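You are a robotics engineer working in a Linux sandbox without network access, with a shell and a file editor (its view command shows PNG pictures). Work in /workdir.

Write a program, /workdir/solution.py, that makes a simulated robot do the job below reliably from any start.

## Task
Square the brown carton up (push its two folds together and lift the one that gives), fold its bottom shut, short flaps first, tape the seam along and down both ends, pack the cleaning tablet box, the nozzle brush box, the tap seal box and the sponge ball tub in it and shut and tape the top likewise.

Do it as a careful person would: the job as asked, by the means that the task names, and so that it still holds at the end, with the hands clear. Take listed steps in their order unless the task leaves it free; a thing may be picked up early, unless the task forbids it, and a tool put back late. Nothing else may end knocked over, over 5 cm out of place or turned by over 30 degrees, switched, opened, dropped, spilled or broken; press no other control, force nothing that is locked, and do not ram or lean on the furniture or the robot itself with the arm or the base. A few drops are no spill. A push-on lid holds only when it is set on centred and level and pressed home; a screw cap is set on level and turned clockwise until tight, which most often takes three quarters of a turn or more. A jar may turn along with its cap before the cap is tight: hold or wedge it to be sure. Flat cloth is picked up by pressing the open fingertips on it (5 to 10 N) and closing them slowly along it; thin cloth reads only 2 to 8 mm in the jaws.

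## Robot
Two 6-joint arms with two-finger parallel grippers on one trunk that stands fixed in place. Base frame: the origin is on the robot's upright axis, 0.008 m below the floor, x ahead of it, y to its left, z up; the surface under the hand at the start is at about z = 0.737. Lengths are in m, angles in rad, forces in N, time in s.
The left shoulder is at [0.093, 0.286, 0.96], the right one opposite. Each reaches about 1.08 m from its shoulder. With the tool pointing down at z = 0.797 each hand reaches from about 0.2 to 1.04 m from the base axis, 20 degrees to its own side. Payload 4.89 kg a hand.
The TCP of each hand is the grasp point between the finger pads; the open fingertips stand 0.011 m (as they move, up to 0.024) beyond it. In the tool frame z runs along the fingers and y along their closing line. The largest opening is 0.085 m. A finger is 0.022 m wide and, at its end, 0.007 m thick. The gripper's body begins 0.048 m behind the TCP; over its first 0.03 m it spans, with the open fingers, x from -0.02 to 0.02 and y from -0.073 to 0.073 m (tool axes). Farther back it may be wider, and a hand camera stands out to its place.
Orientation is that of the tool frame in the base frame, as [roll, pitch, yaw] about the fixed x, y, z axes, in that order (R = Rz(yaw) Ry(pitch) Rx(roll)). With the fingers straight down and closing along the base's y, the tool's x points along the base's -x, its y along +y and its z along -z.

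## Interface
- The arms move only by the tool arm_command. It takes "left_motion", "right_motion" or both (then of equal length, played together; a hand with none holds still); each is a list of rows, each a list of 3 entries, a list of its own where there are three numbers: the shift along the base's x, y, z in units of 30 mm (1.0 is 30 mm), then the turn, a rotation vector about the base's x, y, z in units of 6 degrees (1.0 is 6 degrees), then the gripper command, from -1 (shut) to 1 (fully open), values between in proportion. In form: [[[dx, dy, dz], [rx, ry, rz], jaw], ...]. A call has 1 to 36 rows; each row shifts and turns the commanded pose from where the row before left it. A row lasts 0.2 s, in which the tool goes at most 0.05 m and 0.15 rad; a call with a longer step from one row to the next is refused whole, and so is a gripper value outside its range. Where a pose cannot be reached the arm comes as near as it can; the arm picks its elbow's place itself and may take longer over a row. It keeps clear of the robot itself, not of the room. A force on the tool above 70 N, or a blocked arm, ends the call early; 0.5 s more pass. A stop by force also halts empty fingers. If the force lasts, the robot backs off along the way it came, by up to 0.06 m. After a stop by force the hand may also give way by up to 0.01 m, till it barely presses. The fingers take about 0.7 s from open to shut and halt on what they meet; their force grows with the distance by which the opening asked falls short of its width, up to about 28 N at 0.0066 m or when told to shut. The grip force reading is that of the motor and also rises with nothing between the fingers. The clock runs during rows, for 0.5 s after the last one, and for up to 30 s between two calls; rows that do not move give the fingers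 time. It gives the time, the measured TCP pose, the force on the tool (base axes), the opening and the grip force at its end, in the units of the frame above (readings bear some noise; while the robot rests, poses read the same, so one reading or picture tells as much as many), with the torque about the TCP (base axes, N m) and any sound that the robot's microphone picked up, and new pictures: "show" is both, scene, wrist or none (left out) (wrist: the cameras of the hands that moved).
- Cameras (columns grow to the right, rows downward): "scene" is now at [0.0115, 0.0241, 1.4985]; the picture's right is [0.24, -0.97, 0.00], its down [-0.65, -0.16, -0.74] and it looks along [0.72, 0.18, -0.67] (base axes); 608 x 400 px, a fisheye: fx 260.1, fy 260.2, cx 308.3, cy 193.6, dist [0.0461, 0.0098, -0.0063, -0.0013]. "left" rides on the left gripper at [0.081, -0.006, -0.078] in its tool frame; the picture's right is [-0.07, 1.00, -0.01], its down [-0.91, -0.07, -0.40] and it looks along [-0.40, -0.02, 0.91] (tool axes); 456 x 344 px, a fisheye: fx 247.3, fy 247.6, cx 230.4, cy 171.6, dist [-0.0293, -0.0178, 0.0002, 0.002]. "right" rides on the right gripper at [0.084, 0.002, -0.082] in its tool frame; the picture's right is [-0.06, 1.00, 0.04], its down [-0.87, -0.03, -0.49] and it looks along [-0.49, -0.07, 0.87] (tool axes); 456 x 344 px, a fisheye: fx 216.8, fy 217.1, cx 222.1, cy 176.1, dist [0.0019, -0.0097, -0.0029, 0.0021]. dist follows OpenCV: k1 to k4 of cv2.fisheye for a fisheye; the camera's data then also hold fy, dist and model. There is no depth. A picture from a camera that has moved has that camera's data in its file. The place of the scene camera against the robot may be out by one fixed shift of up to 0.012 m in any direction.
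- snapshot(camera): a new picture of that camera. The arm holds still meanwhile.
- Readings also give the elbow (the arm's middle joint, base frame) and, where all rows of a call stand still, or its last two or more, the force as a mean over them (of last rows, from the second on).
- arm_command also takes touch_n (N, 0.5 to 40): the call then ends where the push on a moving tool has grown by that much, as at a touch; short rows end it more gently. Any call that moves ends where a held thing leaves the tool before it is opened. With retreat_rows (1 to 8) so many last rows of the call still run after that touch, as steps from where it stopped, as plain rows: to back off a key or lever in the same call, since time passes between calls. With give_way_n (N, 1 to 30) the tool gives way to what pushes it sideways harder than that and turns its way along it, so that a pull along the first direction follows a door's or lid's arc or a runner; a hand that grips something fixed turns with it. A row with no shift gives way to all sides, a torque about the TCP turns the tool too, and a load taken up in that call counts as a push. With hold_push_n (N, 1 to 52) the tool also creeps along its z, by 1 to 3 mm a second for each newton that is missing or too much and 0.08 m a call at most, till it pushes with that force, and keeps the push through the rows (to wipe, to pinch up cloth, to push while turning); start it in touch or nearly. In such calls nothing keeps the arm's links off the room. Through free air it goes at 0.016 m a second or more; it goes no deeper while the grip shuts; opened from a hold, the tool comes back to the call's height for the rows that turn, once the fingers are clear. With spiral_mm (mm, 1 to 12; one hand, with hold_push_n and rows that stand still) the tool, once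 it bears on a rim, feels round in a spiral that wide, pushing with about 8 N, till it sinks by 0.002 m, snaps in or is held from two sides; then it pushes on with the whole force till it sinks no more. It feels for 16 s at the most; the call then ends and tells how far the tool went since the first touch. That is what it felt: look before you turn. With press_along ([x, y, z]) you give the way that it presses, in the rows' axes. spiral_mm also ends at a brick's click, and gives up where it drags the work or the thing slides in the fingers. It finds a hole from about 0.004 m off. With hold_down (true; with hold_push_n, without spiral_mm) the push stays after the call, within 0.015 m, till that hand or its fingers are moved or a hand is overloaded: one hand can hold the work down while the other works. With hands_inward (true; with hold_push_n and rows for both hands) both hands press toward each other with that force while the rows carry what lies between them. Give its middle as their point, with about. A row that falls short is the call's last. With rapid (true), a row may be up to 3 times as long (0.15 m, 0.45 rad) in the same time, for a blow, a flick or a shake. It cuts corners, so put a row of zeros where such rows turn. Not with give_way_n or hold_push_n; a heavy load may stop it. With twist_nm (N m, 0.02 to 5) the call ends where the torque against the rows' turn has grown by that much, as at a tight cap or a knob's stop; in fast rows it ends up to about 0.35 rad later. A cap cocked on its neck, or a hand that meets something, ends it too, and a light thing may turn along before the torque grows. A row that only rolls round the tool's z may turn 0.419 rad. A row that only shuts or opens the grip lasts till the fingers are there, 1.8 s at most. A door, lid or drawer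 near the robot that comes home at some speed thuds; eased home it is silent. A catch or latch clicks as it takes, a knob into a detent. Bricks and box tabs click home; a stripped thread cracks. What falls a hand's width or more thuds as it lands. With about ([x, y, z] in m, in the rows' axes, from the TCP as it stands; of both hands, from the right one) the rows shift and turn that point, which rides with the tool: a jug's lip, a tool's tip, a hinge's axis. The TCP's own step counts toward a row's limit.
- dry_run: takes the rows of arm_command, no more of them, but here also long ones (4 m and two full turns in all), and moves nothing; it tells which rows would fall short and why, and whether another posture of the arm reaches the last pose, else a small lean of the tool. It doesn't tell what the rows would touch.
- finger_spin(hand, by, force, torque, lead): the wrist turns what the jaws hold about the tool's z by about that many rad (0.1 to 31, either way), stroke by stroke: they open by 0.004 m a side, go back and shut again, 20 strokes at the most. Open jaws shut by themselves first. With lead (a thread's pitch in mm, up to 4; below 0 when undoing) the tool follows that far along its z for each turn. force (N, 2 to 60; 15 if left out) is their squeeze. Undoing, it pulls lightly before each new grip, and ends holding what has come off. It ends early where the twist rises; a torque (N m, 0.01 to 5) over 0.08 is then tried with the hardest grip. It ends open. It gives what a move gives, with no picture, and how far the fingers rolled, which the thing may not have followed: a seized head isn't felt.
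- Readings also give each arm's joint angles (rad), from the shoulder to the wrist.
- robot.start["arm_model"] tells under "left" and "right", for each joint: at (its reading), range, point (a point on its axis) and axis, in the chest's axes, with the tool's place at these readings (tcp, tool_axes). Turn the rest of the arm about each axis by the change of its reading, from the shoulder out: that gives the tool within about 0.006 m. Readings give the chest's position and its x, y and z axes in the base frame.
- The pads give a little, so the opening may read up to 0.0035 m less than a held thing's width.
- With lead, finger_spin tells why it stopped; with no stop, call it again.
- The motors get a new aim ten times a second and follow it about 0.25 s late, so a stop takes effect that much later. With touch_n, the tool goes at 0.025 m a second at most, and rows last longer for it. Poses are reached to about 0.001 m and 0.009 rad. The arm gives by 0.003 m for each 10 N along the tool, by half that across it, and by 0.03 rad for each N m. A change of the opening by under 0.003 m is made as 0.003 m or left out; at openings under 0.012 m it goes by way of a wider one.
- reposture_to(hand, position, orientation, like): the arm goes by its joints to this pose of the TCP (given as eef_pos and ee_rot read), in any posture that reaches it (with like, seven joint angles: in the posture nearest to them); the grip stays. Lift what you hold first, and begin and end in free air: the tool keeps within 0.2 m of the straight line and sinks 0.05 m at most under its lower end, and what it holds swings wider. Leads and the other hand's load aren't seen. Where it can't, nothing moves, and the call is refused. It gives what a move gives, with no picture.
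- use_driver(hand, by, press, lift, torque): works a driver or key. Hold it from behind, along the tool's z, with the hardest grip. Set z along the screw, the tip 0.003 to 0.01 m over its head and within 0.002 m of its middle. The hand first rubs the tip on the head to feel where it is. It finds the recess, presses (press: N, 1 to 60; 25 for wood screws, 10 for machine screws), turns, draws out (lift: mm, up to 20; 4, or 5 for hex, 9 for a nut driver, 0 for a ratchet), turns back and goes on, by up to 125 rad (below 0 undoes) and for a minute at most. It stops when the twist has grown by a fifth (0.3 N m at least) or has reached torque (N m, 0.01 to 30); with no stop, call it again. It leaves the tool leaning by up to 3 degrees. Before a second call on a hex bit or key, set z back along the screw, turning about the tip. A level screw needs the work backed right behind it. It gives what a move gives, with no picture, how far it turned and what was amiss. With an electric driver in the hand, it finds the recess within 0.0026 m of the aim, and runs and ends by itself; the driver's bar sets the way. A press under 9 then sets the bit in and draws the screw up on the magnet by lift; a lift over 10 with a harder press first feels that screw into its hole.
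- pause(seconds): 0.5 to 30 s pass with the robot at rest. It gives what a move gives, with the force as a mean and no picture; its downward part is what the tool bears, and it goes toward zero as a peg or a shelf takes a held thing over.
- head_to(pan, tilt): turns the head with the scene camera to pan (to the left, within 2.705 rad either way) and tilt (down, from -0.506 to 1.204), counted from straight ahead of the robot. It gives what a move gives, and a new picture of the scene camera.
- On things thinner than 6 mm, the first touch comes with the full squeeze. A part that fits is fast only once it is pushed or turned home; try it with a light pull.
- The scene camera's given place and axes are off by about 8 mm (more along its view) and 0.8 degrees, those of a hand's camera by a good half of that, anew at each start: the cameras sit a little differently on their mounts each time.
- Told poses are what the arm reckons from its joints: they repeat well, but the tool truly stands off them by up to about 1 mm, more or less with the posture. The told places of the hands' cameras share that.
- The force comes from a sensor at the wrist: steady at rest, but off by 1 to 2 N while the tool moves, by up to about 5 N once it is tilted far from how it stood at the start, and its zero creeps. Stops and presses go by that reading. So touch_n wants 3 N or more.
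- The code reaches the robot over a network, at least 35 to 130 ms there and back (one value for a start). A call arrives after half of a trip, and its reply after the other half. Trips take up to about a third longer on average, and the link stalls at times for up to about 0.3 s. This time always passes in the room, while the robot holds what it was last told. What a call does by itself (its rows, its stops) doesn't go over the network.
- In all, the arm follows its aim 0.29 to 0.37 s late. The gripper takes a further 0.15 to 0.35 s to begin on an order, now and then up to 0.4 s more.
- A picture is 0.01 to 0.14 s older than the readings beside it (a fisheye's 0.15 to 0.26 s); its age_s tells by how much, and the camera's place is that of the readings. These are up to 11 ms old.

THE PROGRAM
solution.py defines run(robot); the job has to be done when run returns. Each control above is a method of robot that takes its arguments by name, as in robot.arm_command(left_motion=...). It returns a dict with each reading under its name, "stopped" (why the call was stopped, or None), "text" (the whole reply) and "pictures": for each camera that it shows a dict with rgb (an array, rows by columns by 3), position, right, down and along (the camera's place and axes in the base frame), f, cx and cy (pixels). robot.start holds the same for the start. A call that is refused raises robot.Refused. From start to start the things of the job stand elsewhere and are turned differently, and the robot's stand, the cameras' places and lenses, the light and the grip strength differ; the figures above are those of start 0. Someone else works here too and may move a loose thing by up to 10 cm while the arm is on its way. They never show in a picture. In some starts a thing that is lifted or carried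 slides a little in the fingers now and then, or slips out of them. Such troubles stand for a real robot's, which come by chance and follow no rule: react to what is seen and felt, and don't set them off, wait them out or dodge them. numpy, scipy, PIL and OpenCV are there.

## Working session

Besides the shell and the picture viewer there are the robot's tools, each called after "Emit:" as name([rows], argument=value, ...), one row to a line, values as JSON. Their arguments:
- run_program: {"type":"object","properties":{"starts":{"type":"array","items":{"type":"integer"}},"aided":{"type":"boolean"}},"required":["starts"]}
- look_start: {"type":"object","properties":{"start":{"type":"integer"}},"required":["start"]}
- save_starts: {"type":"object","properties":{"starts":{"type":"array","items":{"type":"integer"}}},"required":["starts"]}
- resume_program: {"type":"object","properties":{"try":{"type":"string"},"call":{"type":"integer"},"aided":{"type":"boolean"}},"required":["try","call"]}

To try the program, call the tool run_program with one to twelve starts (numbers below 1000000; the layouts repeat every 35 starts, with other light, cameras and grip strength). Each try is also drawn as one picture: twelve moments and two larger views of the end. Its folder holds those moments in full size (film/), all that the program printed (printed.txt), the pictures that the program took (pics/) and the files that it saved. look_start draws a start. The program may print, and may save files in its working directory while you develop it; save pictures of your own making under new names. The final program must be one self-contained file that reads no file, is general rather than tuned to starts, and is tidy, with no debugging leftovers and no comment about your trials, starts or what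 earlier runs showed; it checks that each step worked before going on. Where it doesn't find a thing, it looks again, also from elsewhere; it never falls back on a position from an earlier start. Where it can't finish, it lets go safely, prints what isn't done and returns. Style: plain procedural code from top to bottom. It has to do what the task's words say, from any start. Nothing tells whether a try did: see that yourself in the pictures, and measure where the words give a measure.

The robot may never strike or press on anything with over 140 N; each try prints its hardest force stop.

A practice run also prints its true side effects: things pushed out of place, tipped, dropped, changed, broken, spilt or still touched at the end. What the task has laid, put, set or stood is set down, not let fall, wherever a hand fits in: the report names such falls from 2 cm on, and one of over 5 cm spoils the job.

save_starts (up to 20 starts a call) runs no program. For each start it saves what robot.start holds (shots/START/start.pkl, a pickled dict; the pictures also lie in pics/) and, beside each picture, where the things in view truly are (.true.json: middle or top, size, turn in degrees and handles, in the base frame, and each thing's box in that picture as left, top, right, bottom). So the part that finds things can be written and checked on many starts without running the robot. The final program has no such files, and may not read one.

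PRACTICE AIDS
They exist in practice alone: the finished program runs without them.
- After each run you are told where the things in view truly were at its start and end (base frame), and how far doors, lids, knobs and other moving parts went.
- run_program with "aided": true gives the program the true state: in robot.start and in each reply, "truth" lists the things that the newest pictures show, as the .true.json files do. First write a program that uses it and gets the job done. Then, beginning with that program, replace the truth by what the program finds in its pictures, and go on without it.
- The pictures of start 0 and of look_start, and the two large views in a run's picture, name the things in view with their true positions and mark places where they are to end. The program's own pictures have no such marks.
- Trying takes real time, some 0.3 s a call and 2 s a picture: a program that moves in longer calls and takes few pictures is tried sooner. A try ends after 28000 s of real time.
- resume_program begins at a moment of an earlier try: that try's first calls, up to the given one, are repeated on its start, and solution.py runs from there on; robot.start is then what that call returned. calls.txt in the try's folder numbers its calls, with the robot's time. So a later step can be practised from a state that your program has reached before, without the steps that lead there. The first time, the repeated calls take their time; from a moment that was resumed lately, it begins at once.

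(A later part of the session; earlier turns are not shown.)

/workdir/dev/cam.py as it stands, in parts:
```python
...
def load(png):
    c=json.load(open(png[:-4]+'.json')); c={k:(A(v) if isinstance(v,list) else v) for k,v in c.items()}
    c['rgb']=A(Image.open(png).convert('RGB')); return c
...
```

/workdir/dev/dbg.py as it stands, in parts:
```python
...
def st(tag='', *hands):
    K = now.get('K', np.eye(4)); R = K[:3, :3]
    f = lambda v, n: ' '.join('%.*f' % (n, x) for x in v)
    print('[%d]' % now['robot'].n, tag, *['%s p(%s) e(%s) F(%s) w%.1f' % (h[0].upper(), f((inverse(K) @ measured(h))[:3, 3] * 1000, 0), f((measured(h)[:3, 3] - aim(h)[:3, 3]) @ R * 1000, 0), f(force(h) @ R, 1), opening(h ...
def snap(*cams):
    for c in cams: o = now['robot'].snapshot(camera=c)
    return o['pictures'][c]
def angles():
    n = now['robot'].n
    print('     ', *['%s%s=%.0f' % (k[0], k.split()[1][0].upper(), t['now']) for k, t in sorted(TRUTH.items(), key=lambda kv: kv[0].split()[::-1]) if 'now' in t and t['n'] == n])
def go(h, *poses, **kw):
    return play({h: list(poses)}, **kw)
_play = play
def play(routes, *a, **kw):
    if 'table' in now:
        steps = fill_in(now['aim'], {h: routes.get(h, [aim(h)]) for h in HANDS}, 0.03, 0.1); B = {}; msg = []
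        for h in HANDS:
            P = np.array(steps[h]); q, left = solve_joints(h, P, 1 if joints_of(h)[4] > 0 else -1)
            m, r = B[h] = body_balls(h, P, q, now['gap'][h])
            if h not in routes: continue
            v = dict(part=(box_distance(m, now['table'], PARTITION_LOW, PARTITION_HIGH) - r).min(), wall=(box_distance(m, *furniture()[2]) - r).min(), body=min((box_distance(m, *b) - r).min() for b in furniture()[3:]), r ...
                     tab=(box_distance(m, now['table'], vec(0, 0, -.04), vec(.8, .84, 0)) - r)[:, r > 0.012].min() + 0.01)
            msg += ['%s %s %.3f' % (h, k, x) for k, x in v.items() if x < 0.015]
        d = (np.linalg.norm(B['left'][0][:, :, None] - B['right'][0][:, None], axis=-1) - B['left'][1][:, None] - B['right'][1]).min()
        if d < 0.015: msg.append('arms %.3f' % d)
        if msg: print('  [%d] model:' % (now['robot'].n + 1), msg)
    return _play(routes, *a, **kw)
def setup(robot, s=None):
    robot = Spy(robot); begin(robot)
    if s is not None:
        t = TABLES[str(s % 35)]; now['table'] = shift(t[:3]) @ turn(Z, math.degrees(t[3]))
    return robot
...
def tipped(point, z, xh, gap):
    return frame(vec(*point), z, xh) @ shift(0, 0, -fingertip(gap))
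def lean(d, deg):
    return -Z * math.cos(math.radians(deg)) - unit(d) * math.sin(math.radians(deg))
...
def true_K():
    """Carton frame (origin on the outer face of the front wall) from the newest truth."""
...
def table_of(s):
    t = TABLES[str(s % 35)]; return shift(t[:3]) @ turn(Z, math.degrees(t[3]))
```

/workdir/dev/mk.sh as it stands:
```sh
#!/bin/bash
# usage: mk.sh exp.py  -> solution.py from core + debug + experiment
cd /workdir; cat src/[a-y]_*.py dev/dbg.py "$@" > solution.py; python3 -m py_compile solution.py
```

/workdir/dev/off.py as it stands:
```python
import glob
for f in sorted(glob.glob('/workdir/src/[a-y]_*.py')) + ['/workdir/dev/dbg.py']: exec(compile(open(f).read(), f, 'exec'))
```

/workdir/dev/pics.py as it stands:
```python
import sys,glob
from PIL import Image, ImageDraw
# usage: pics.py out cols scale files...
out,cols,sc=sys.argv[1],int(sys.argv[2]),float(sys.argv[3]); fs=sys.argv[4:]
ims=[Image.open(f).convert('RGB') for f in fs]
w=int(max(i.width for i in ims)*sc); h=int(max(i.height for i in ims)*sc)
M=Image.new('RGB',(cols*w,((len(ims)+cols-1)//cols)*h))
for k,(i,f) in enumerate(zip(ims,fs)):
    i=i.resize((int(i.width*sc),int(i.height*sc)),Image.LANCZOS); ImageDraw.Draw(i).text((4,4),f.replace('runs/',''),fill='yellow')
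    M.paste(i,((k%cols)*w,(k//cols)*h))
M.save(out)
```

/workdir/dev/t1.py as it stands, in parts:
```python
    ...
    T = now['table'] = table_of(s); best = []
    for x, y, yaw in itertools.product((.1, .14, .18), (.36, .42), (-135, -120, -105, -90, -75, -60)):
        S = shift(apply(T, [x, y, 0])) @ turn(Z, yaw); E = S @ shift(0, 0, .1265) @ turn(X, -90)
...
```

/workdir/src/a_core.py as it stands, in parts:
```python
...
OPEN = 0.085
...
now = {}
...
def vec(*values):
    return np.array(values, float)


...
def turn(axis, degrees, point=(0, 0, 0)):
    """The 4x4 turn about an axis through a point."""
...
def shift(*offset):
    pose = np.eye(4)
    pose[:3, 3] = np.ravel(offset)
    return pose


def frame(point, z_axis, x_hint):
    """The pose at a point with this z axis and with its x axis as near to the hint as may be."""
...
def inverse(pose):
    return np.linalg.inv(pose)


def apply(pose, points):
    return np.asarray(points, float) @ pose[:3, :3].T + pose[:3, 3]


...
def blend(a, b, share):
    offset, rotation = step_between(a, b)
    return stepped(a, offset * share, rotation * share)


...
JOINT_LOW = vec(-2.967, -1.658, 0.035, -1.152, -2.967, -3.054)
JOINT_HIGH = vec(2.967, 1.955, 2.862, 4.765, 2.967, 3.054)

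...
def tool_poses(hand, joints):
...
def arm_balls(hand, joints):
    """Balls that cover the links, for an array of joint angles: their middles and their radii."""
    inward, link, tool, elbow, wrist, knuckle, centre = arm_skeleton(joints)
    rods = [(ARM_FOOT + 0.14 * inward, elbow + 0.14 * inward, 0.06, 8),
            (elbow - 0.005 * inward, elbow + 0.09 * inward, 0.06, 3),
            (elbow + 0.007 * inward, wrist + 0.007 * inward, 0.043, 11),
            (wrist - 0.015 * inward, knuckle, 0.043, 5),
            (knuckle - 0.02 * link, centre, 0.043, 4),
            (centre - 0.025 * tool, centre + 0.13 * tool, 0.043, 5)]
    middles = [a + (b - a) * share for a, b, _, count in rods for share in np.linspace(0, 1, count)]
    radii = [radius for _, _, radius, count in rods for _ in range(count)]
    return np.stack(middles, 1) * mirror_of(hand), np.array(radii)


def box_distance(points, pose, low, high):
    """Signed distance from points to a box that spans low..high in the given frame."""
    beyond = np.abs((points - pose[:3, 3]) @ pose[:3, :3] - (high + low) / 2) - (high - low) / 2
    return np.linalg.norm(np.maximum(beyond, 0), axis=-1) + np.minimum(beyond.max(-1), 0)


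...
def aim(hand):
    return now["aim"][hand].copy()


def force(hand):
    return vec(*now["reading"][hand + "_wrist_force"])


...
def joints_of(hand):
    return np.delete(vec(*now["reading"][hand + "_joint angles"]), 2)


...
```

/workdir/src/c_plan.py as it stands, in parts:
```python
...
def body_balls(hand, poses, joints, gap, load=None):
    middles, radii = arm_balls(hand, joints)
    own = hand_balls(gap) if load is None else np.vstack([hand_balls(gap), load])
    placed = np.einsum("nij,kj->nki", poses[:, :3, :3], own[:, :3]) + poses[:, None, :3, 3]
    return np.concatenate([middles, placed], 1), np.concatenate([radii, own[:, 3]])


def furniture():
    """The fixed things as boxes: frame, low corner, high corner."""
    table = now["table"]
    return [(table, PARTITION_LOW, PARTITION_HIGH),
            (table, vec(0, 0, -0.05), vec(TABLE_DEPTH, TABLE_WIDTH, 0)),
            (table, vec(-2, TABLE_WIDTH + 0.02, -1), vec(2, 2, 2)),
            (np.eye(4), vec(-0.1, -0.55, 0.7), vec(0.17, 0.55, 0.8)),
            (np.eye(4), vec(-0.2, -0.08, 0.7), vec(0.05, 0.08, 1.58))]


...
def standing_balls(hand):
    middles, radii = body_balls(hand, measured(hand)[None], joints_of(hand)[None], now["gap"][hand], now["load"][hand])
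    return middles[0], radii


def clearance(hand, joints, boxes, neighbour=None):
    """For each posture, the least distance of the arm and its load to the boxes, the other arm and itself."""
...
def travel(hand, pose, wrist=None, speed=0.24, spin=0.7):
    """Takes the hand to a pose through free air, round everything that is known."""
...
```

```bash
cd /workdir && cat > dev/t2.py <<'EOF'
exec(open('/workdir/dev/off.py').read())
import re
now['table'] = table_of(10); now['gap'] = dict(right=OPEN); now['load'] = dict(right=None)
for Q, t in pickle.load(open('/workdir/runs/020_start10/dry.pkl', 'rb')):
    m = re.search(r'\(row (\d+): ([^;]*);', t); i = int(m.group(1)) - 1 if m else len(Q) - 1
    mid, r = body_balls('right', tool_poses('right', Q), Q, OPEN); F = furniture()
    d = [(box_distance(mid, *b) - r) for b in F[3:]]; sc = clearance('right', Q, [])
    j = d[0][i].argmin()
    print(i, m.group(2)[-16:] if m else 'ok', Q[i].round(2), 'plat %.3f neck %.3f self %.3f' % (d[0][:i + 1].min(), d[1][:i + 1].min(), sc[:i + 1].min()), j, mid[i, j].round(2))
EOF
python3 dev/t2.py
```

```text
27 the robot's body [1.46 0.2  2.   2.2  1.57 0.  ] plat 0.093 neck -0.117 self 0.178 37 [0.03 0.09 0.9 ]
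28 the robot's body [1.49 0.4  1.8  2.2  1.57 0.  ] plat 0.068 neck -0.071 self 0.178 37 [0.02 0.17 0.88]
18 et the other arm [1.19 0.55 1.65 2.2  1.57 0.  ] plat 0.039 neck 0.018 self 0.178 36 [0.13 0.24 0.85]
15 et the other arm [1.1  0.7  1.5  2.2  1.57 0.  ] plat 0.036 neck -0.026 self 0.178 36 [0.21 0.28 0.81]
15 et the other arm [1.1  0.85 1.35 2.2  1.57 0.  ] plat 0.037 neck -0.030 self 0.178 40 [0.22 0.32 0.81]
15 et the other arm [1.1  1.   1.2  2.2  1.57 0.  ] plat 0.053 neck -0.036 self 0.178 44 [0.24 0.36 0.78]
16 et the other arm [1.13 1.2  1.   2.2  1.57 0.  ] plat 0.046 neck -0.035 self 0.178 44 [0.23 0.4  0.7 ]
14 the robot's body [ 0.47  0.56  2.15  1.54  0.89 -0.75] plat -0.013 neck 0.080 self 0.173 37 [ 0.17 -0.07  0.76]
28 the robot's body [0.88 0.55 2.53 3.52 1.7  1.01] plat -0.014 neck 0.027 self 0.155 47 [ 0.15 -0.02  0.81]
27 the robot's body [ 0.23  0.47  2.53  2.38  1.21 -1.46] plat -0.011 neck 0.086 self 0.163 36 [ 0.17 -0.16  0.73]
33 the robot's body [ 0.06  0.86  2.76  4.42  2.1  -0.06] plat 0.030 neck 0.090 self 0.064 27 [ 0.18 -0.28  0.87]
11 the robot's body [ 1.05  0.65  1.85  2.13  1.68 -1.36] plat -0.007 neck -0.009 self 0.143 40 [0.18 0.04 0.78]
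33 the robot's body [0.47 0.82 2.77 4.77 1.85 0.45] plat 0.021 neck 0.080 self 0.065 27 [ 0.12 -0.24  0.88]
34 the robot's body [-0.15  0.78  2.8   3.65  1.52  0.57] plat 0.064 neck 0.095 self 0.161 47 [ 0.26 -0.26  0.76]
34 the robot's body [0.57 0.7  2.8  4.3  2.28 0.04] plat 0.044 neck 0.078 self 0.054 47 [ 0.23 -0.26  0.85]
29 the robot's body [-0.01  0.71  2.63  2.61  1.97 -1.23] plat -0.022 neck 0.092 self 0.101 40 [ 0.17 -0.35  0.72]
34 the robot's body [0.05 0.48 2.81 4.56 2.31 1.51] plat 0.088 neck 0.090 self 0.031 27 [ 0.19 -0.28  0.93]
35 the robot's body [0.16 0.33 2.84 4.65 1.89 1.34] plat 0.100 neck 0.087 self 0.070 0 [ 0.04 -0.28  0.96]
34 the robot's body [ 0.08  0.49  2.81  3.07  2.21 -1.4 ] plat 0.014 neck 0.089 self 0.078 40 [ 0.2  -0.39  0.77]
23 the robot's body [0.96 0.74 2.31 3.49 1.78 0.69] plat -0.022 neck 0.002 self 0.150 47 [0.17 0.02 0.75]
22 the robot's body [0.87 0.42 2.3  1.88 1.92 1.07] plat -0.015 neck 0.027 self 0.130 46 [ 0.19 -0.14  0.82]
35 the robot's body [ 0.88  0.35  2.84  4.52  2.25 -0.5 ] plat 0.100 neck 0.026 self 0.040 0 [-0.05 -0.33  0.96]
35 the robot's body [ 0.7   0.44  2.84  4.29  1.39 -0.95] plat 0.083 neck 0.067 self 0.135 40 [ 0.18 -0.06  0.9 ]
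34 the robot's body [-0.06  0.45  2.8   3.04  1.36  0.62] plat 0.022 neck 0.093 self 0.134 47 [ 0.21 -0.21  0.81]
29 the robot's body [0.93 0.33 2.6  2.74 2.22 0.17] plat -0.014 neck 0.017 self 0.124 42 [ 0.17 -0.13  0.8 ]
4 et the other arm [ 1.03  0.56  1.54  2.95  1.19 -0.69] plat 0.100 neck 0.015 self 0.187 0 [-0.06 -0.35  0.96]
35 the robot's body [0.71 0.46 2.84 4.46 1.35 0.66] plat 0.082 neck 0.046 self 0.129 27 [ 0.06 -0.24  0.94]
26 the robot's body [ 0.56  0.46  2.48  2.19  2.05 -0.21] plat -0.012 neck 0.078 self 0.097 40 [ 0.18 -0.24  0.75]
34 the robot's body [-0.06  0.56  2.8   4.32  1.17 -0.75] plat 0.081 neck 0.093 self 0.148 27 [ 0.2  -0.29  0.92]
14 the robot's body [1.06 0.66 2.1  2.12 2.18 0.39] plat -0.021 neck -0.015 self 0.130 47 [ 0.16 -0.09  0.8 ]
34 the robot's body [ 0.7   0.22  2.8   3.17  0.75 -1.15] plat 0.012 neck -0.038 self 0.168 47 [ 0.11 -0.13  0.84]
22 the robot's body [0.46 0.39 2.38 2.12 1.19 0.1 ] plat -0.004 neck 0.081 self 0.171 36 [ 0.17 -0.07  0.76]
7 the robot's body [ 1.05  0.6   1.88  2.81  1.19 -1.5 ] plat -0.005 neck 0.002 self 0.184 36 [0.16 0.22 0.8 ]
32 the robot's body [ 0.04  0.85  2.74  4.02  1.06 -0.44] plat 0.037 neck 0.090 self 0.168 27 [ 0.19 -0.28  0.88]
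28 the robot's body [ 0.61  0.79  2.55  3.    1.64 -0.42] plat -0.028 neck 0.076 self 0.152 47 [ 0.17 -0.24  0.73]
26 the robot's body [0.06 0.47 2.48 1.8  2.12 0.57] plat -0.010 neck 0.090 self 0.060 36 [ 0.17 -0.37  0.75]
34 the robot's body [0.3  0.34 2.8  3.28 0.63 1.89] plat 0.036 neck 0.084 self 0.171 37 [ 0.17 -0.03  0.85]
23 the robot's body [ 0.77  0.45  2.44  3.14  1.02 -1.93] plat -0.015 neck 0.050 self 0.182 40 [0.17 0.   0.8 ]
34 the robot's body [1.1  0.6  2.8  4.2  2.3  1.22] plat 0.027 neck -0.030 self 0.059 47 [ 0.12 -0.1   0.86]
30 the robot's body [ 0.27  0.5   2.64  2.6   0.65 -0.51] plat -0.009 neck 0.085 self 0.145 36 [ 0.17 -0.03  0.8 ]
34 the robot's body [-0.03  0.58  2.8   4.29  1.72  1.17] plat 0.078 neck 0.092 self 0.109 27 [ 0.19 -0.29  0.92]
21 the robot's body [0.92 0.45 2.27 2.28 1.8  1.13] plat -0.014 neck 0.018 self 0.163 47 [ 0.12 -0.05  0.81]
24 the robot's body [-0.1   0.59  2.45  1.92  1.68  0.12] plat -0.012 neck 0.094 self 0.094 37 [ 0.17 -0.37  0.73]
33 the robot's body [-0.16  0.84  2.76  4.6   1.95 -1.37] plat 0.043 neck 0.096 self 0.052 27 [ 0.21 -0.31  0.88]
34 the robot's body [ 0.    0.22  2.8   3.15  0.89 -0.89] plat 0.075 neck 0.091 self 0.160 47 [ 0.26 -0.24  0.83]
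33 the robot's body [-0.14  0.85  2.76  4.64  0.98 -0.2 ] plat 0.041 neck 0.095 self 0.125 27 [ 0.21 -0.31  0.87]
5 the robot's body [1.04 0.6  1.85 1.7  1.94 1.76] plat -0.019 neck 0.003 self 0.149 47 [0.16 0.06 0.8 ]
```

```bash
cd /workdir && python3 - <<'EOF'
s=open('src/c_plan.py').read()
s=s.replace("""            (np.eye(4), vec(-0.1, -0.55, 0.7), vec(0.17, 0.55, 0.8)),
            (np.eye(4), vec(-0.2, -0.08, 0.7), vec(0.05, 0.08, 1.58))]""","""            (np.eye(4), vec(-0.1, -0.55, 0.7), vec(0.165, 0.55, 0.795)),
            (np.eye(4), vec(-0.2, -0.08, 0.7), vec(-0.045, 0.08, 1.58)),
            (np.eye(4), vec(-0.15, -0.09, 1.465), vec(0.04, 0.09, 1.6))]""")
open('src/c_plan.py','w').write(s)
s=open('src/a_core.py').read()
s=s.replace("JOINT_HIGH = vec(2.967, 1.955, 2.862,","JOINT_HIGH = vec(2.967, 1.955, 2.72,")
open('src/a_core.py','w').write(s)
EOF
python3 dev/t2.py | head -7 | cut -c1-100; sed -i 's/(.1, .14, .18), (.36, .42), (-135, -120, -105, -90, -75, -60)/(.1, .14, .18), (.36, .42), (-135, -120, -105, -90, -75, -60, -45)/' dev/t1.py; python3 dev/t1.py
```

```text
27 the robot's body [1.46 0.2  2.   2.2  1.57 0.  ] plat 0.098 neck -0.029 self 0.178 37 [0.03 0.09 
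28 the robot's body [1.49 0.4  1.8  2.2  1.57 0.  ] plat 0.073 neck -0.034 self 0.178 37 [0.02 0.17 
18 et the other arm [1.19 0.55 1.65 2.2  1.57 0.  ] plat 0.044 neck 0.040 self 0.178 36 [0.13 0.24 0
15 et the other arm [1.1  0.7  1.5  2.2  1.57 0.  ] plat 0.043 neck 0.049 self 0.178 36 [0.21 0.28 0
15 et the other arm [1.1  0.85 1.35 2.2  1.57 0.  ] plat 0.042 neck 0.049 self 0.178 40 [0.22 0.32 0
15 et the other arm [1.1  1.   1.2  2.2  1.57 0.  ] plat 0.058 neck 0.048 self 0.178 44 [0.24 0.36 0
16 et the other arm [1.13 1.2  1.   2.2  1.57 0.  ] plat 0.051 neck 0.042 self 0.178 44 [0.23 0.4  0
0 -33 (0.1, 0.36, -75, (-0.025, 'rpart'), ((0.007, 'rreach'), 1, 1, 0)) 0
1 -41 (0.1, 0.42, -45, (0.032, 'rpart'), ((-0.002, 'rpart'), 1, 1, 30)) 0
2 -30 (0.1, 0.42, -60, (0.029, 'rpart'), ((0.014, 'rbody'), 1, 1, 30)) 0
3 -33 (0.1, 0.36, -75, (-0.025, 'rpart'), ((0.006, 'rreach'), 1, 1, 0)) 0
4 -42 (0.1, 0.42, -75, (0.022, 'rpart'), ((0.049, 'rpart'), 1, 1, 30)) 1
5 -8 (0.18, 0.42, -60, (-0.014, 'rpart'), ((-0.017, 'rbody'), 1, 1, 0)) 0
6 -54 (0.1, 0.42, -60, (0.019, 'rpart'), ((-0.007, 'rpart'), 1, 1, 30)) 0
7 -51 (0.1, 0.42, -60, (0.015, 'rpart'), ((0.004, 'rpart'), 1, 1, 30)) 0
8 -43 (0.1, 0.42, -45, (-0.033, 'rreach'), ((-0.024, 'rpart'), 1, 1, 30)) 0
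9 -44 (0.1, 0.42, -60, (0.003, 'rpart'), ((0.021, 'rpart'), 1, 1, 30)) 0
10 -3 (0.14, 0.36, -45, (-0.007, 'rlim'), ((-0.023, 'rbody'), 1, 1, 0)) 0
11 -57 (0.1, 0.42, -60, (0.03, 'rpart'), ((-0.018, 'rpart'), 1, 1, 30)) 0
12 -38 (0.1, 0.42, -75, (0.005, 'rpart'), ((0.043, 'rreach'), 1, 1, 0)) 0
13 -59 (0.1, 0.42, -75, (-0.01, 'rpart'), ((0.008, 'rpart'), 1, 1, 30)) 0
14 -41 (0.1, 0.42, -75, (0.038, 'rpart'), ((0.057, 'rpart'), 1, 1, 30)) 2
15 -51 (0.1, 0.42, -60, (0.003, 'rpart'), ((-0.006, 'rpart'), 1, 1, 30)) 0
16 -49 (0.1, 0.42, -75, (-0.005, 'rpart'), ((0.031, 'rpart'), 1, 1, 30)) 0
17 -57 (0.1, 0.42, -60, (0.041, 'rpart'), ((0.001, 'rpart'), 1, 1, 30)) 0
18 -57 (0.1, 0.42, -60, (0.049, 'rpart'), ((0.003, 'rpart'), 1, 1, 30)) 0
19 -42 (0.1, 0.42, -45, (0.005, 'rreach'), ((-0.027, 'rpart'), 1, 1, 30)) 0
20 -54 (0.1, 0.42, -60, (0.033, 'rpart'), ((0.006, 'rpart'), 1, 1, 30)) 0
21 -47 (0.1, 0.42, -60, (-0.008, 'rpart'), ((0.003, 'rpart'), 1, 1, 30)) 0
22 -30 (0.14, 0.36, -60, (0.078, 'rpart'), ((0.054, 'rbody'), 1, 1, 30)) 14
23 -43 (0.1, 0.42, -75, (0.035, 'rpart'), ((0.048, 'rpart'), 1, 1, 30)) 3
24 -39 (0.1, 0.42, -75, (0.003, 'rpart'), ((0.054, 'rpart'), 1, 1, 0)) 0
25 -54 (0.1, 0.42, -60, (0.022, 'rpart'), ((-0.003, 'rpart'), 1, 1, 30)) 0
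26 -40 (0.1, 0.42, -75, (0.013, 'rpart'), ((0.05, 'rreach'), 1, 1, 30)) 0
27 -39 (0.1, 0.42, -75, (0.035, 'rpart'), ((0.042, 'rbody'), 1, 1, 30)) 2
28 -47 (0.1, 0.42, -60, (-0.011, 'rpart'), ((0.003, 'rpart'), 1, 1, 30)) 0
29 -31 (0.1, 0.42, -60, (-0.019, 'rreach'), ((0.023, 'rreach'), 1, 1, 0)) 0
30 -39 (0.1, 0.42, -75, (0.045, 'rpart'), ((0.066, 'rlim'), 1, 1, 30)) 5
31 -42 (0.1, 0.42, -75, (0.028, 'rpart'), ((0.05, 'rpart'), 1, 1, 30)) 1
32 -48 (0.1, 0.42, -60, (-0.008, 'rpart'), ((0.002, 'rpart'), 1, 1, 30)) 0
33 -40 (0.1, 0.42, -45, (0.02, 'rpart'), ((-0.008, 'rpart'), 1, 1, 30)) 0
34 -31 (0.1, 0.42, -60, (0.041, 'rpart'), ((0.025, 'rbody'), 1, 1, 30)) 1
```

```bash
cd /workdir && cat > dev/x.py <<'EOF'
def x_square(robot):
    K, th = true_K(); now['K'] = K
    now['things']['c'] = (now['table'], vec(0, 0, 0), vec(.8, .84, .02))
    lam = 14; sl, cl = math.sin(math.radians(lam)), math.cos(math.radians(lam))
    KK = lambda th: K @ shift(np.interp(th, [20, 80], [0, .075]), 0, 0)
    def R(th, clear, push=0, side=-1, cam=-1):
        s, c = math.sin(math.radians(th)), math.cos(math.radians(th))
        psi = np.interp(th, [14, 38], [90, 0]); sp, cp = math.sin(math.radians(psi)), math.cos(math.radians(psi))
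        cx, cz = .11 + .15 * c + .0035 * s, .0035 + .15 * s - .0035 * c
        pz = .007 + .15 * s + clear - OPEN * sl
        px = cx - (cz - pz) * min(sl / cl * cp, c / s) - push + .011 * sp
        return KK(th) @ shift(px, 0, pz) @ turn(Z, side * psi) @ tipped([-OPEN / 2 * cl, 0, OPEN / 2 * sl], lean(X, lam), cam * Y, OPEN)
    def L(th, push=0, up=0):
        s, c = math.sin(math.radians(th)), math.cos(math.radians(th))
        ln, h = np.interp(th, [55, 102], [0, 26]), np.interp(th, [65, 90], [0, .05])
        return KK(th) @ tipped([-.11 - .0035 * s + h * c + push, 0, .0005 + .005 * min(1, ln / 5) + up + h * s], lean(-X, ln), -X, 0.05) @ shift(0.011, 0, 0)
    now['gap']['left'] = .05
    travel('left', L(2, -.012, .06)); travel('right', R(2, .07, -.012))
    play(dict(left=[L(2, -.012)], right=[R(2, .0115, -.012)]), speed=.1)
    play(dict(left=[L(2, .014)], right=[R(2, .0115, .014)]), speed=.03)
    play(dict(left=[L(2, .012), L(2, .006)], right=[R(7, .0115, .012), R(14, .009, .006)]), speed=.02)
    for T in (np.arange(18, 79, 5), np.arange(82, 103, 5)):
        play(dict(left=[L(t, np.interp(t, [14, 40], [.005, .001])) for t in T], right=[R(t, np.interp(t, [14, 45, 92, 102], [.009, .004, .002, -.003]), np.interp(t, [14, 40], [.005, .001])) for t in T]), speed=.06)
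    go('left', L(102, -.02, .01), shift(K[:3, 1] * -.2) @ L(102, -.05, .14))
    go('right', *[R(t, -.001, -.002) for t in np.linspace(102, 135.5, 7)[1:]], speed=.06); st('135', 'right')
    robot.pause(seconds=20); robot.pause(seconds=15)
    go('right', *[R(t, c, -.002) for t, c in ((128, 0), (118, 0), (106, .001), (96, .004), (88, .01), (85, .06))], speed=.06); snap('scene'); angles()
def x_turn(robot, S):
    K, th = true_K(); B = K @ shift(0, 0, .0785)
    now['things']['c'] = (B, vec(-.115, -.126, -.08), vec(.115, .126, .08))
    def G(B, sg, out, ph=55, tau=25):
        tau, ph = math.radians(tau), math.radians(ph)
        z = -(sg * X * math.sin(tau) + vec(0, -math.sin(ph), math.cos(ph)) * math.cos(tau))
        return B @ tipped([sg * (.1135 + out), 0, 0], z, sg * X, OPEN) @ shift(.011, 0, 0)
    now['gap']['left'] = OPEN
    travel('left', G(B, -1, .03)); travel('right', G(B, 1, .03))
    both = lambda Bs, out, **k: play(dict(left=[G(b, -1, out) for b in Bs], right=[G(b, 1, out) for b in Bs]), **k)
    both([B], -.004, speed=.04); st('squeeze')
    E = S @ shift(0, 0, .1265) @ turn(X, -90)
    def way(u):
        a = math.radians(90 * u); P = blend(K, S, min(1, 1.5 * u))
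        return P @ shift(0, 0, .012 + .0785 * math.cos(a) + .126 * math.sin(a)) @ turn(X, -90 * u)
    now['K'] = S
    both([way(u) for u in np.linspace(0, 1, 9)], -.004, speed=.1, spin=.4); st('turned'); snap('scene'); angles(); print((inverse(S) @ true_K()[0] @ shift(0, 0, .0785))[:3])
    both([E], -.004, speed=.03); both([E], .03, speed=.04); snap('scene'); angles(); print((inverse(S) @ true_K()[0] @ shift(0, 0, .0785))[:3])
    now['things']['c'] = (S, vec(-.115, -.08, 0), vec(.115, .08, .252))
def true_S():
    K, th = true_K(); B = K @ shift(.075 * math.cos(math.radians(th)), 0, .0785)
    return frame([*B[:2, 3], now['table'][2, 3]], Z, B[:3, 0])
EOF
cat > dev/e1.py <<'EOF'
def run(robot):
    s = 14
    robot = setup(robot, s); x_square(robot)
    S = shift(apply(now['table'], [.125, .42, 0])) @ turn(Z, -75); x_turn(robot, S); S = true_S()
    now['gap'].update(left=0, right=0)
    def F(sg, a, r=.058, off=0):
        a = math.radians(a)
        return S @ tipped([sg * (.11 - r * math.sin(a) + (.0035 + off) * math.cos(a)), 0, .1725 + r * math.cos(a) + (.0035 + off) * math.sin(a) + .004], lean(sg * X, 12), sg * X, 0) @ shift(.011, 0, 0)
    travel('left', F(-1, 0, off=.03)); travel('right', F(1, 0, off=.03)); snap('left', 'right', 'scene')
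    def fold(*A):
        play(dict(left=[F(-1, a) for a in A], right=[F(1, a) for a in A]), speed=.06); snap('scene'); st(A[-1]); angles()
    fold(0, 15, 30, 45); fold(60, 75, 90); snap('left', 'right'); fold(75, 60, 45, 30); fold(45, 60, 75, 90, 105); 
    if abs(force('left')[2]) < 15: fold(120)
    if abs(force('left')[2]) < 15: fold(130)
    fold(105, 90, 75, 60, 45, 30); snap('left', 'right')
EOF
dev/mk.sh dev/x.py dev/e1.py
```

```text
(no output)
```

Emit:
run_program(starts=[14], aided=true)

```text
start 14: the program ran to its end; ended at 116 s after 43 calls; force stops 0; side effects: none; picture: runs/021_start14/film.png
truly, at the start (base frame, m): cleaning tablet box middle [0.859, 0.186, 0.756], turned 164.0 degrees; brown carton inside top [0.676, 0.048, 0.818], turned -142.0 degrees; nozzle brush box middle [0.987, 0.055, 0.753], turned 105.0 degrees; tap seal box middle [0.96, 0.221, 0.753], turned 127.0 degrees; sponge ball tub middle [1.029, 0.15, 0.758], turned 45.0 degrees; brown carton back wall middle [0.586, -0.08, 0.75], turned to 178.0 degrees (shut 90.0, open 0.0); brown carton back top flap middle [0.64, -0.15, 0.75], turned to 0.0 degrees (shut 90.0, open 0.0); brown carton back bottom flap middle [0.531, -0.01, 0.75], turned to 0.0 degrees (shut 90.0, open 0.0); brown carton left bottom flap middle [0.679, 0.101, 0.748], turned to 0.0 degrees (shut 90.0, open 0.0); brown carton front bottom flap middle [0.649, 0.082, 0.741], turned to 0.0 degrees (shut 90.0, open 0.0); red tape gun middle [0.501, -0.317, 0.769], turned -1.0 degrees; brown carton left wall middle [0.731, 0.034, 0.748], turned to 2.0 degrees (shut 90.0, open 0.0); brown carton front top flap middle [0.758, -0.058, 0.741], turned to 0.0 degrees (shut 90.0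, open 0.0); brown carton left top flap middle [0.784, -0.033, 0.748], turned to 0.0 degrees (shut 90.0, open 0.0)
truly, at the end (base frame, m): brown carton middle [0.609, -0.019, 0.741], turned -94.0 degrees; cleaning tablet box middle [0.859, 0.186, 0.756], turned 164.0 degrees; nozzle brush box middle [0.987, 0.055, 0.753], turned 105.0 degrees; tap seal box middle [0.96, 0.221, 0.753], turned 127.0 degrees; sponge ball tub middle [1.029, 0.15, 0.758], turned 45.0 degrees; brown carton back wall middle [0.609, -0.02, 0.895], turned to 90.5 degrees (shut 90.0, open 0.0); brown carton back top flap middle [0.697, -0.026, 0.895], turned to 0.2 degrees (shut 90.0, open 0.0); brown carton right wall middle [0.6, -0.131, 0.818], turned to 89.5 degrees (shut 90.0, open 0.0); brown carton left wall middle [0.617, 0.092, 0.818], turned to 89.5 degrees (shut 90.0, open 0.0); brown carton back bottom flap middle [0.52, -0.013, 0.895], turned to 0.3 degrees (shut 90.0, open 0.0); brown carton right top flap middle [0.685, -0.137, 0.818], turned to 0.0 degrees (shut 90.0, open 0.0); brown carton left top flap middle [0.702, 0.086, 0.818], turned to 0.0 degrees (shut 90.0, open 0.0); brown carton right bottom flap middle [0.515, -0.123, 0.818], turned to 1.4 degrees (shut 90.0, open 0.0); brown carton left bottom flap middle [0.533, 0.099, 0.818], turned to 0.0 degrees (shut 90.0, open 0.0); brown carton front top flap middle [0.697, -0.025, 0.742], turned to 1.0 degrees (shut 90.0, open 0.0); brown carton front bottom flap middle [0.52, -0.012, 0.742], turned to 0.6 degrees (shut 90.0, open 0.0)
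truly, parts that move: brown carton back wall turns from 90 (shut) to 0 (open) degrees: 178 at the start, 45 to 178 on the way, 90.5 at the end; brown carton back top flap turns from 90 (shut) to 0 (open) degrees: 0 at the start, 0 to 0.2 on the way, 0.2 at the end; brown carton back bottom flap turns from 90 (shut) to 0 (open) degrees: 0 at the start, 0 to 0.3 on the way, 0.3 at the end; brown carton left bottom flap turns from 90 (shut) to 0 (open) degrees: 0 at the start, 0 to 0 on the way, 0 at the end; brown carton front bottom flap turns from 90 (shut) to 0 (open) degrees: 0 at the start, 0 to 0.6 on the way, 0.6 at the end; brown carton left wall turns from 90 (shut) to 0 (open) degrees: 2 at the start, 2 to 135 on the way, 89.5 at the end; brown carton front top flap turns from 90 (shut) to 0 (open) degrees: 0 at the start, 0 to 1.2 on the way, 1 at the end; brown carton left top flap turns from 90 (shut) to 0 (open) degrees: 0 at the start, 0 to 0 on the way, 0 at the end
[9] 135 R p(65 -0 112) e(0 -0 1) F(0.2 1.5 2.4) w85.3
      bB=0 fB=0 lB=0 rB=0 bT=0 fT=0 lT=0 rT=0 bW=87 lW=93 rW=93
[17] squeeze L p(-51 -10 82) e(-4 0 0) F(-13.3 0.2 -0.0) w85.3 R p(204 -11 81) e(3 0 -0) F(15.0 4.0 0.5) w85.6
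  [18] STOP stopped in row 18 (right hand): the arm was blocked (hand on something outside); the commanded pose is now the measured one
  [18] ['the right forearm leant on something, up to 35 N']
[18] turned L p(-118 42 158) e(0 0 0) F(-1.6 0.3 -0.4) w85.3 R p(123 -47 158) e(0 0 0) F(3.4 -0.8 0.1) w85.3
      bB=0 fB=0 lB=0 rB=1 bT=0 lT=0 rT=0 bW=89 lW=91 rW=91
[[ 0.9394  0.2908  0.1817  0.0051]
 [-0.3425  0.8218  0.4553  0.002 ]
 [-0.0169 -0.4899  0.8716  0.143 ]]
  [20] STOP stopped in row 2 (right hand): the arm was blocked (hand on something outside); the commanded pose is now the measured one
  [20] ['the right forearm leant on something, up to 49 N']
  [21] STOP stopped in row 2 (right hand): the arm was blocked (forearm on something outside); the commanded pose is now the measured one
  [21] ['the right forearm leant on something, up to 36 N']
      bB=0 fB=0 lB=0 rB=1 bT=0 fT=1 lT=0 bW=89 lW=91 rW=91
[[ 0.9428  0.3136  0.1133  0.0005]
 [-0.3333  0.8972  0.2897 -0.0104]
 [-0.0108 -0.3109  0.9504  0.1135]]
  [23] ['the right forearm leant on something, up to 9 N']
  [24] ['the right forearm leant on something, up to 14 N']
[29] 45 L p(-83 19 242) e(0 -0 0) F(-0.2 -0.0 0.3) w0.0 R p(82 -40 240) e(0 -1 -1) F(0.3 -0.3 0.7) w0.0
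      bB=0 fB=1 lB=0 rB=1 bT=0 fT=1 lT=0 rT=0 bW=90 lW=90 rW=90
[31] 90 L p(-65 12 202) e(-0 -1 1) F(-0.3 -0.2 0.2) w0.0 R p(63 -33 200) e(0 -1 -1) F(0.0 0.5 0.9) w0.0
      bB=0 fB=1 lB=0 rB=1 bT=0 fT=1 lT=0 rT=0 bW=90 lW=90 rW=90
[35] 30 L p(-95 23 251) e(0 -0 1) F(0.6 -0.8 -0.2) w0.0 R p(93 -44 248) e(-0 -0 -1) F(-0.3 0.2 0.7) w0.0
      bB=0 fB=1 lB=0 rB=1 bT=0 fT=1 lT=0 rT=0 bW=90 lW=90 rW=90
[37] 105 L p(-66 13 187) e(-0 -1 1) F(0.2 -0.5 0.6) w0.0 R p(64 -33 186) e(0 0 -1) F(0.8 0.9 0.5) w0.0
      bB=0 fB=1 lB=0 rB=1 bT=0 fT=1 lT=0 rT=0 bW=90 lW=90 rW=90
[39] 120 L p(-67 12 182) e(3 -2 10) F(8.7 -5.7 17.0) w0.0 R p(66 -34 182) e(-2 0 10) F(-9.3 -0.1 21.8) w0.0
      bB=0 fB=1 lB=0 rB=1 bT=0 fT=1 lT=0 rT=0 bW=90 lW=90 rW=90
[41] 30 L p(-95 23 251) e(-0 -0 1) F(0.7 -0.1 0.2) w0.0 R p(94 -44 249) e(1 -1 -1) F(0.0 0.1 0.5) w0.0
      bB=0 fB=1 lB=0 rB=1 bT=0 fT=1 lT=0 rT=0 bW=90 lW=90 rW=90
```

```bash
cd /workdir && ls runs/021_start14/pics | grep png | tr '\n' ' '; python3 dev/pics.py dev/v.png 2 1.2 $(ls runs/021_start14/pics/*scene.png | sed -n 2,3p)
```

```text
000_left.png 000_right.png 000_scene.png 020_scene.png 029_scene.png 032_scene.png 036_left.png 037_right.png 038_scene.png 040_scene.png 042_scene.png 043_left.png 044_right.png 046_scene.png 048_scene.png 050_scene.png 052_scene.png 053_left.png 054_right.png 
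```

View /workdir/dev/v.png

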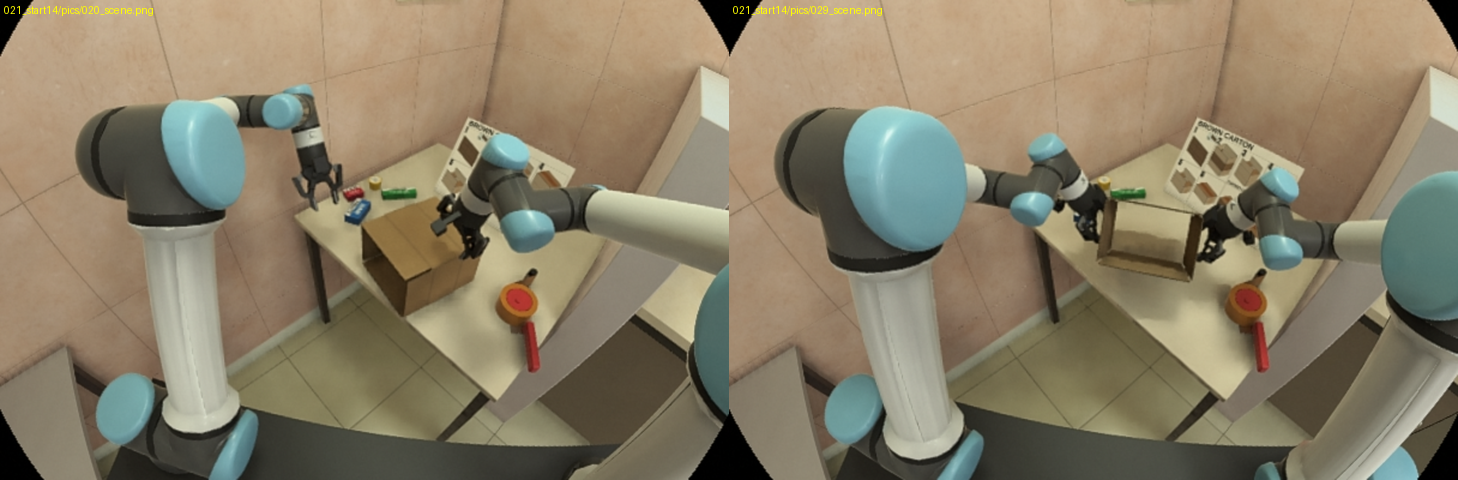

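```bash
cd /workdir && cat > dev/e1.py <<'EOF'
def run(robot):
    s = 14
    robot = setup(robot, s)
    m, r = standing_balls('right'); d = box_distance(m, *furniture()[0]) - r
    print(joints_of('right'), now['reading']['right_elbow'], d.round(3)); print(apply(inverse(now['table']), m[[8, 10, 15, 21, 22, 26, 30]]))
    go('left', shift(0, 0.04, 0) @ aim('left'), shift(-0.05, 0.08, 0.1) @ aim('left'))
    now['things']['c'] = (now['table'], vec(0, .25, 0), vec(.3, .55, .2))
    T = now['table']
    travel('left', T @ frame(vec(.1, .5, .45), vec(.5, -1, 0.45), Z)); snap('left')
    robot.head_to(pan=-.5, tilt=.5)
EOF
dev/mk.sh dev/x.py dev/e1.py
```

```text
(no output)
```

Emit:
resume_program(try="021_start14", call=18)

```text
start 14: the program crashed; ended at 103 s after 3 calls; force stops 0; side effects: none; picture: runs/022_start14/film.png
truly, at the start (base frame, m): cleaning tablet box middle [0.859, 0.186, 0.756], turned 164.0 degrees; brown carton inside top [0.676, 0.048, 0.818], turned -142.0 degrees; nozzle brush box middle [0.987, 0.055, 0.753], turned 105.0 degrees; tap seal box middle [0.96, 0.221, 0.753], turned 127.0 degrees; sponge ball tub middle [1.029, 0.15, 0.758], turned 45.0 degrees; brown carton back wall middle [0.586, -0.08, 0.75], turned to 178.0 degrees (shut 90.0, open 0.0); brown carton back top flap middle [0.64, -0.15, 0.75], turned to 0.0 degrees (shut 90.0, open 0.0); brown carton back bottom flap middle [0.531, -0.01, 0.75], turned to 0.0 degrees (shut 90.0, open 0.0); brown carton left bottom flap middle [0.679, 0.101, 0.748], turned to 0.0 degrees (shut 90.0, open 0.0); brown carton front bottom flap middle [0.649, 0.082, 0.741], turned to 0.0 degrees (shut 90.0, open 0.0); red tape gun middle [0.501, -0.317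, 0.769], turned -1.0 degrees; brown carton left wall middle [0.731, 0.034, 0.748], turned to 2.0 degrees (shut 90.0, open 0.0); brown carton front top flap middle [0.758, -0.058, 0.741], turned to 0.0 degrees (shut 90.0, open 0.0); brown carton left top flap middle [0.784, -0.033, 0.748], turned to 0.0 degrees (shut 90.0, open 0.0)
truly, at the end (base frame, m): brown carton middle [0.57, -0.014, 0.741], turned -95.0 degrees; cleaning tablet box middle [0.859, 0.186, 0.756], turned 164.0 degrees; brown carton inside top [0.526, -0.011, 0.818], turned -95.0 degrees; nozzle brush box middle [0.987, 0.055, 0.753], turned 105.0 degrees; tap seal box middle [0.96, 0.221, 0.753], turned 127.0 degrees; sponge ball tub middle [1.029, 0.15, 0.758], turned 45.0 degrees; brown carton right top flap middle [0.646, -0.133, 0.818], turned to -0.0 degrees (shut 90.0, open 0.0); brown carton right wall middle [0.561, -0.126, 0.818], turned to 89.6 degrees (shut 90.0, open 0.0); brown carton back top flap middle [0.659, -0.023, 0.895], turned to 0.2 degrees (shut 90.0, open 0.0); brown carton back wall middle [0.57, -0.015, 0.895], turned to 90.4 degrees (shut 90.0, open 0.0); brown carton right bottom flap middle [0.476, -0.118, 0.818], turned to 1.4 degrees (shut 90.0, open 0.0); brown carton back bottom flap middle [0.482, -0.008, 0.895], turned to 0.3 degrees (shut 90.0, open 0.0); brown carton front top flap middle [0.659, -0.022, 0.742], turned to 1.0 degrees (shut 90.0, open 0.0); red tape gun middle [0.501, -0.317, 0.769], turned -1.0 degrees; brown carton left top flap middle [0.664, 0.089, 0.818], turned to 0.0 degrees (shut 90.0, open 0.0); brown carton front bottom flap middle [0.482, -0.007, 0.742], turned to 1.1 degrees (shut 90.0, open 0.0)
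truly, parts that move: brown carton back wall turns from 90 (shut) to 0 (open) degrees: 178 at the start, 45 to 178 on the way, 90.4 at the end; brown carton back top flap turns from 90 (shut) to 0 (open) degrees: 0 at the start, 0 to 0.2 on the way, 0.2 at the end; brown carton back bottom flap turns from 90 (shut) to 0 (open) degrees: 0 at the start, 0 to 0.3 on the way, 0.3 at the end; brown carton left bottom flap turns from 90 (shut) to 0 (open) degrees: 0 at the start, 0 to 0 on the way, 0 at the end; brown carton front bottom flap turns from 90 (shut) to 0 (open) degrees: 0 at the start, 0 to 1.1 on the way, 1.1 at the end; brown carton left wall turns from 90 (shut) to 0 (open) degrees: 2 at the start, 2 to 135 on the way, 89.6 at the end; brown carton front top flap turns from 90 (shut) to 0 (open) degrees: 0 at the start, 0 to 1 on the way, 1 at the end; brown carton left top flap turns from 90 (shut) to 0 (open) degrees: 0 at the start, 0 to 0 on the way, 0 at the end
[ 0.079  0.349  1.997  2.634  1.187 -1.401] [0.205, -0.4021, 1.359] [0.374 0.359 0.344 0.329 0.315 0.3   0.285 0.271 0.169 0.202 0.235 0.194 0.174 0.154 0.134 0.115 0.095 0.075 0.056 0.041 0.034 0.037 0.016 0.052 0.088 0.125 0.162 0.161 0.165 0.176 0.193 0.181 0.199
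 0.217 0.234 0.252 0.324 0.357 0.314 0.348 0.294 0.335 0.276 0.319 0.286 0.329 0.266 0.214 0.24 ]
[[ 0.0518 -0.1615  0.6196]
 [-0.0154 -0.0944  0.6196]
 [ 0.1225 -0.0737  0.5098]
 [ 0.2411  0.0452  0.3452]
 [ 0.2567  0.0296  0.3452]
 [ 0.1513  0.1349  0.3452]
 [ 0.219   0.2028  0.3736]]
  [1] ['the right forearm leant on something, up to 10 N']
  [2] model: ['left wall -0.054']
  [2] ['the right forearm leant on something, up to 4 N']
  [3] STOP stopped in row 6 (left hand): the arm was blocked (forearm on something outside); the commanded pose is now the measured one
  [3] ['the left forearm leant on something, up to 55 N']
Traceback (most recent call last):
  File "solution.py", line 617, in run
    travel('left', T @ frame(vec(.1, .5, .45), vec(.5, -1, 0.45), Z)); snap('left')
    ~~~~~~^^^^^^^^^^^^^^^^^^^^^^^^^^^^^^^^^^^^^^^^^^^^^^^^^^^^^^^^^^^
  File "solution.py", line 459, in travel
    raise RuntimeError(f"the {hand} hand was held up: {why}")
RuntimeError: the left hand was held up: stopped in row 6 (left hand): the arm was blocked (forearm on something outside); the commanded pose is now the measured one
```

```bash
cd /workdir && sed -n 10,16p runs/021_start14/calls.txt | tr '\n' ';'; python3 - <<'EOF'
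s=open('src/a_core.py').read()
s=s.replace("(wrist - 0.015 * inward, knuckle, 0.043, 5)","(wrist - 0.028 * inward, knuckle, 0.045, 5)")
open('src/a_core.py','w').write(s)
s=open('dev/x.py').read()
s=s.replace("ph=55, tau=25","ph=70, tau=22")
open('dev/x.py','w').write(s)
s=open('dev/dbg.py').read()
s=s.replace("    return _play(routes, *a, **kw)","""        if any(('part -' in m or 'wall -' in m) for m in msg): raise RuntimeError('model')
    why = _play(routes, *a, **kw)
    if why and 'touch_n' not in kw and STRICT: snap('scene'); raise RuntimeError('stop')
    return why
STRICT = True""")
open('dev/dbg.py','w').write(s)
EOF
cat > dev/e1.py <<'EOF'
def run(robot):
    s = 14
    robot = setup(robot, s); snap('scene')
    S = shift(apply(now['table'], [.12, .43, 0])) @ turn(Z, -75); x_turn(robot, S); S = true_S()
    now['gap'].update(left=0, right=0)
    def F(sg, a, r=.058, off=0):
        a = math.radians(a)
        return S @ tipped([sg * (.11 - r * math.sin(a) + (.0035 + off) * math.cos(a)), 0, .1725 + r * math.cos(a) + (.0035 + off) * math.sin(a) + .004], lean(sg * X, 12), sg * X, 0) @ shift(.011, 0, 0)
    travel('left', F(-1, 0, off=.03)); travel('right', F(1, 0, off=.03)); snap('left', 'right', 'scene')
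    def fold(*A):
        play(dict(left=[F(-1, a) for a in A], right=[F(1, a) for a in A]), speed=.06); snap('scene'); st(A[-1]); angles()
    fold(0, 15, 30, 45); fold(60, 75, 90); snap('left', 'right'); fold(75, 60, 45, 30); fold(45, 60, 75, 90, 105); 
    if abs(force('left')[2]) < 15: fold(120)
    if abs(force('left')[2]) < 15: fold(130)
    fold(105, 90, 75, 60, 45, 30); snap('left', 'right')
EOF
dev/mk.sh dev/x.py dev/e1.py
```

```text
10 49.4 s pause;11 65.0 s pause;12 68.9 s arm_command;13 68.9 s snapshot;14 74.9 s arm_command;15 83.0 s arm_command;16 84.7 s arm_command;
```

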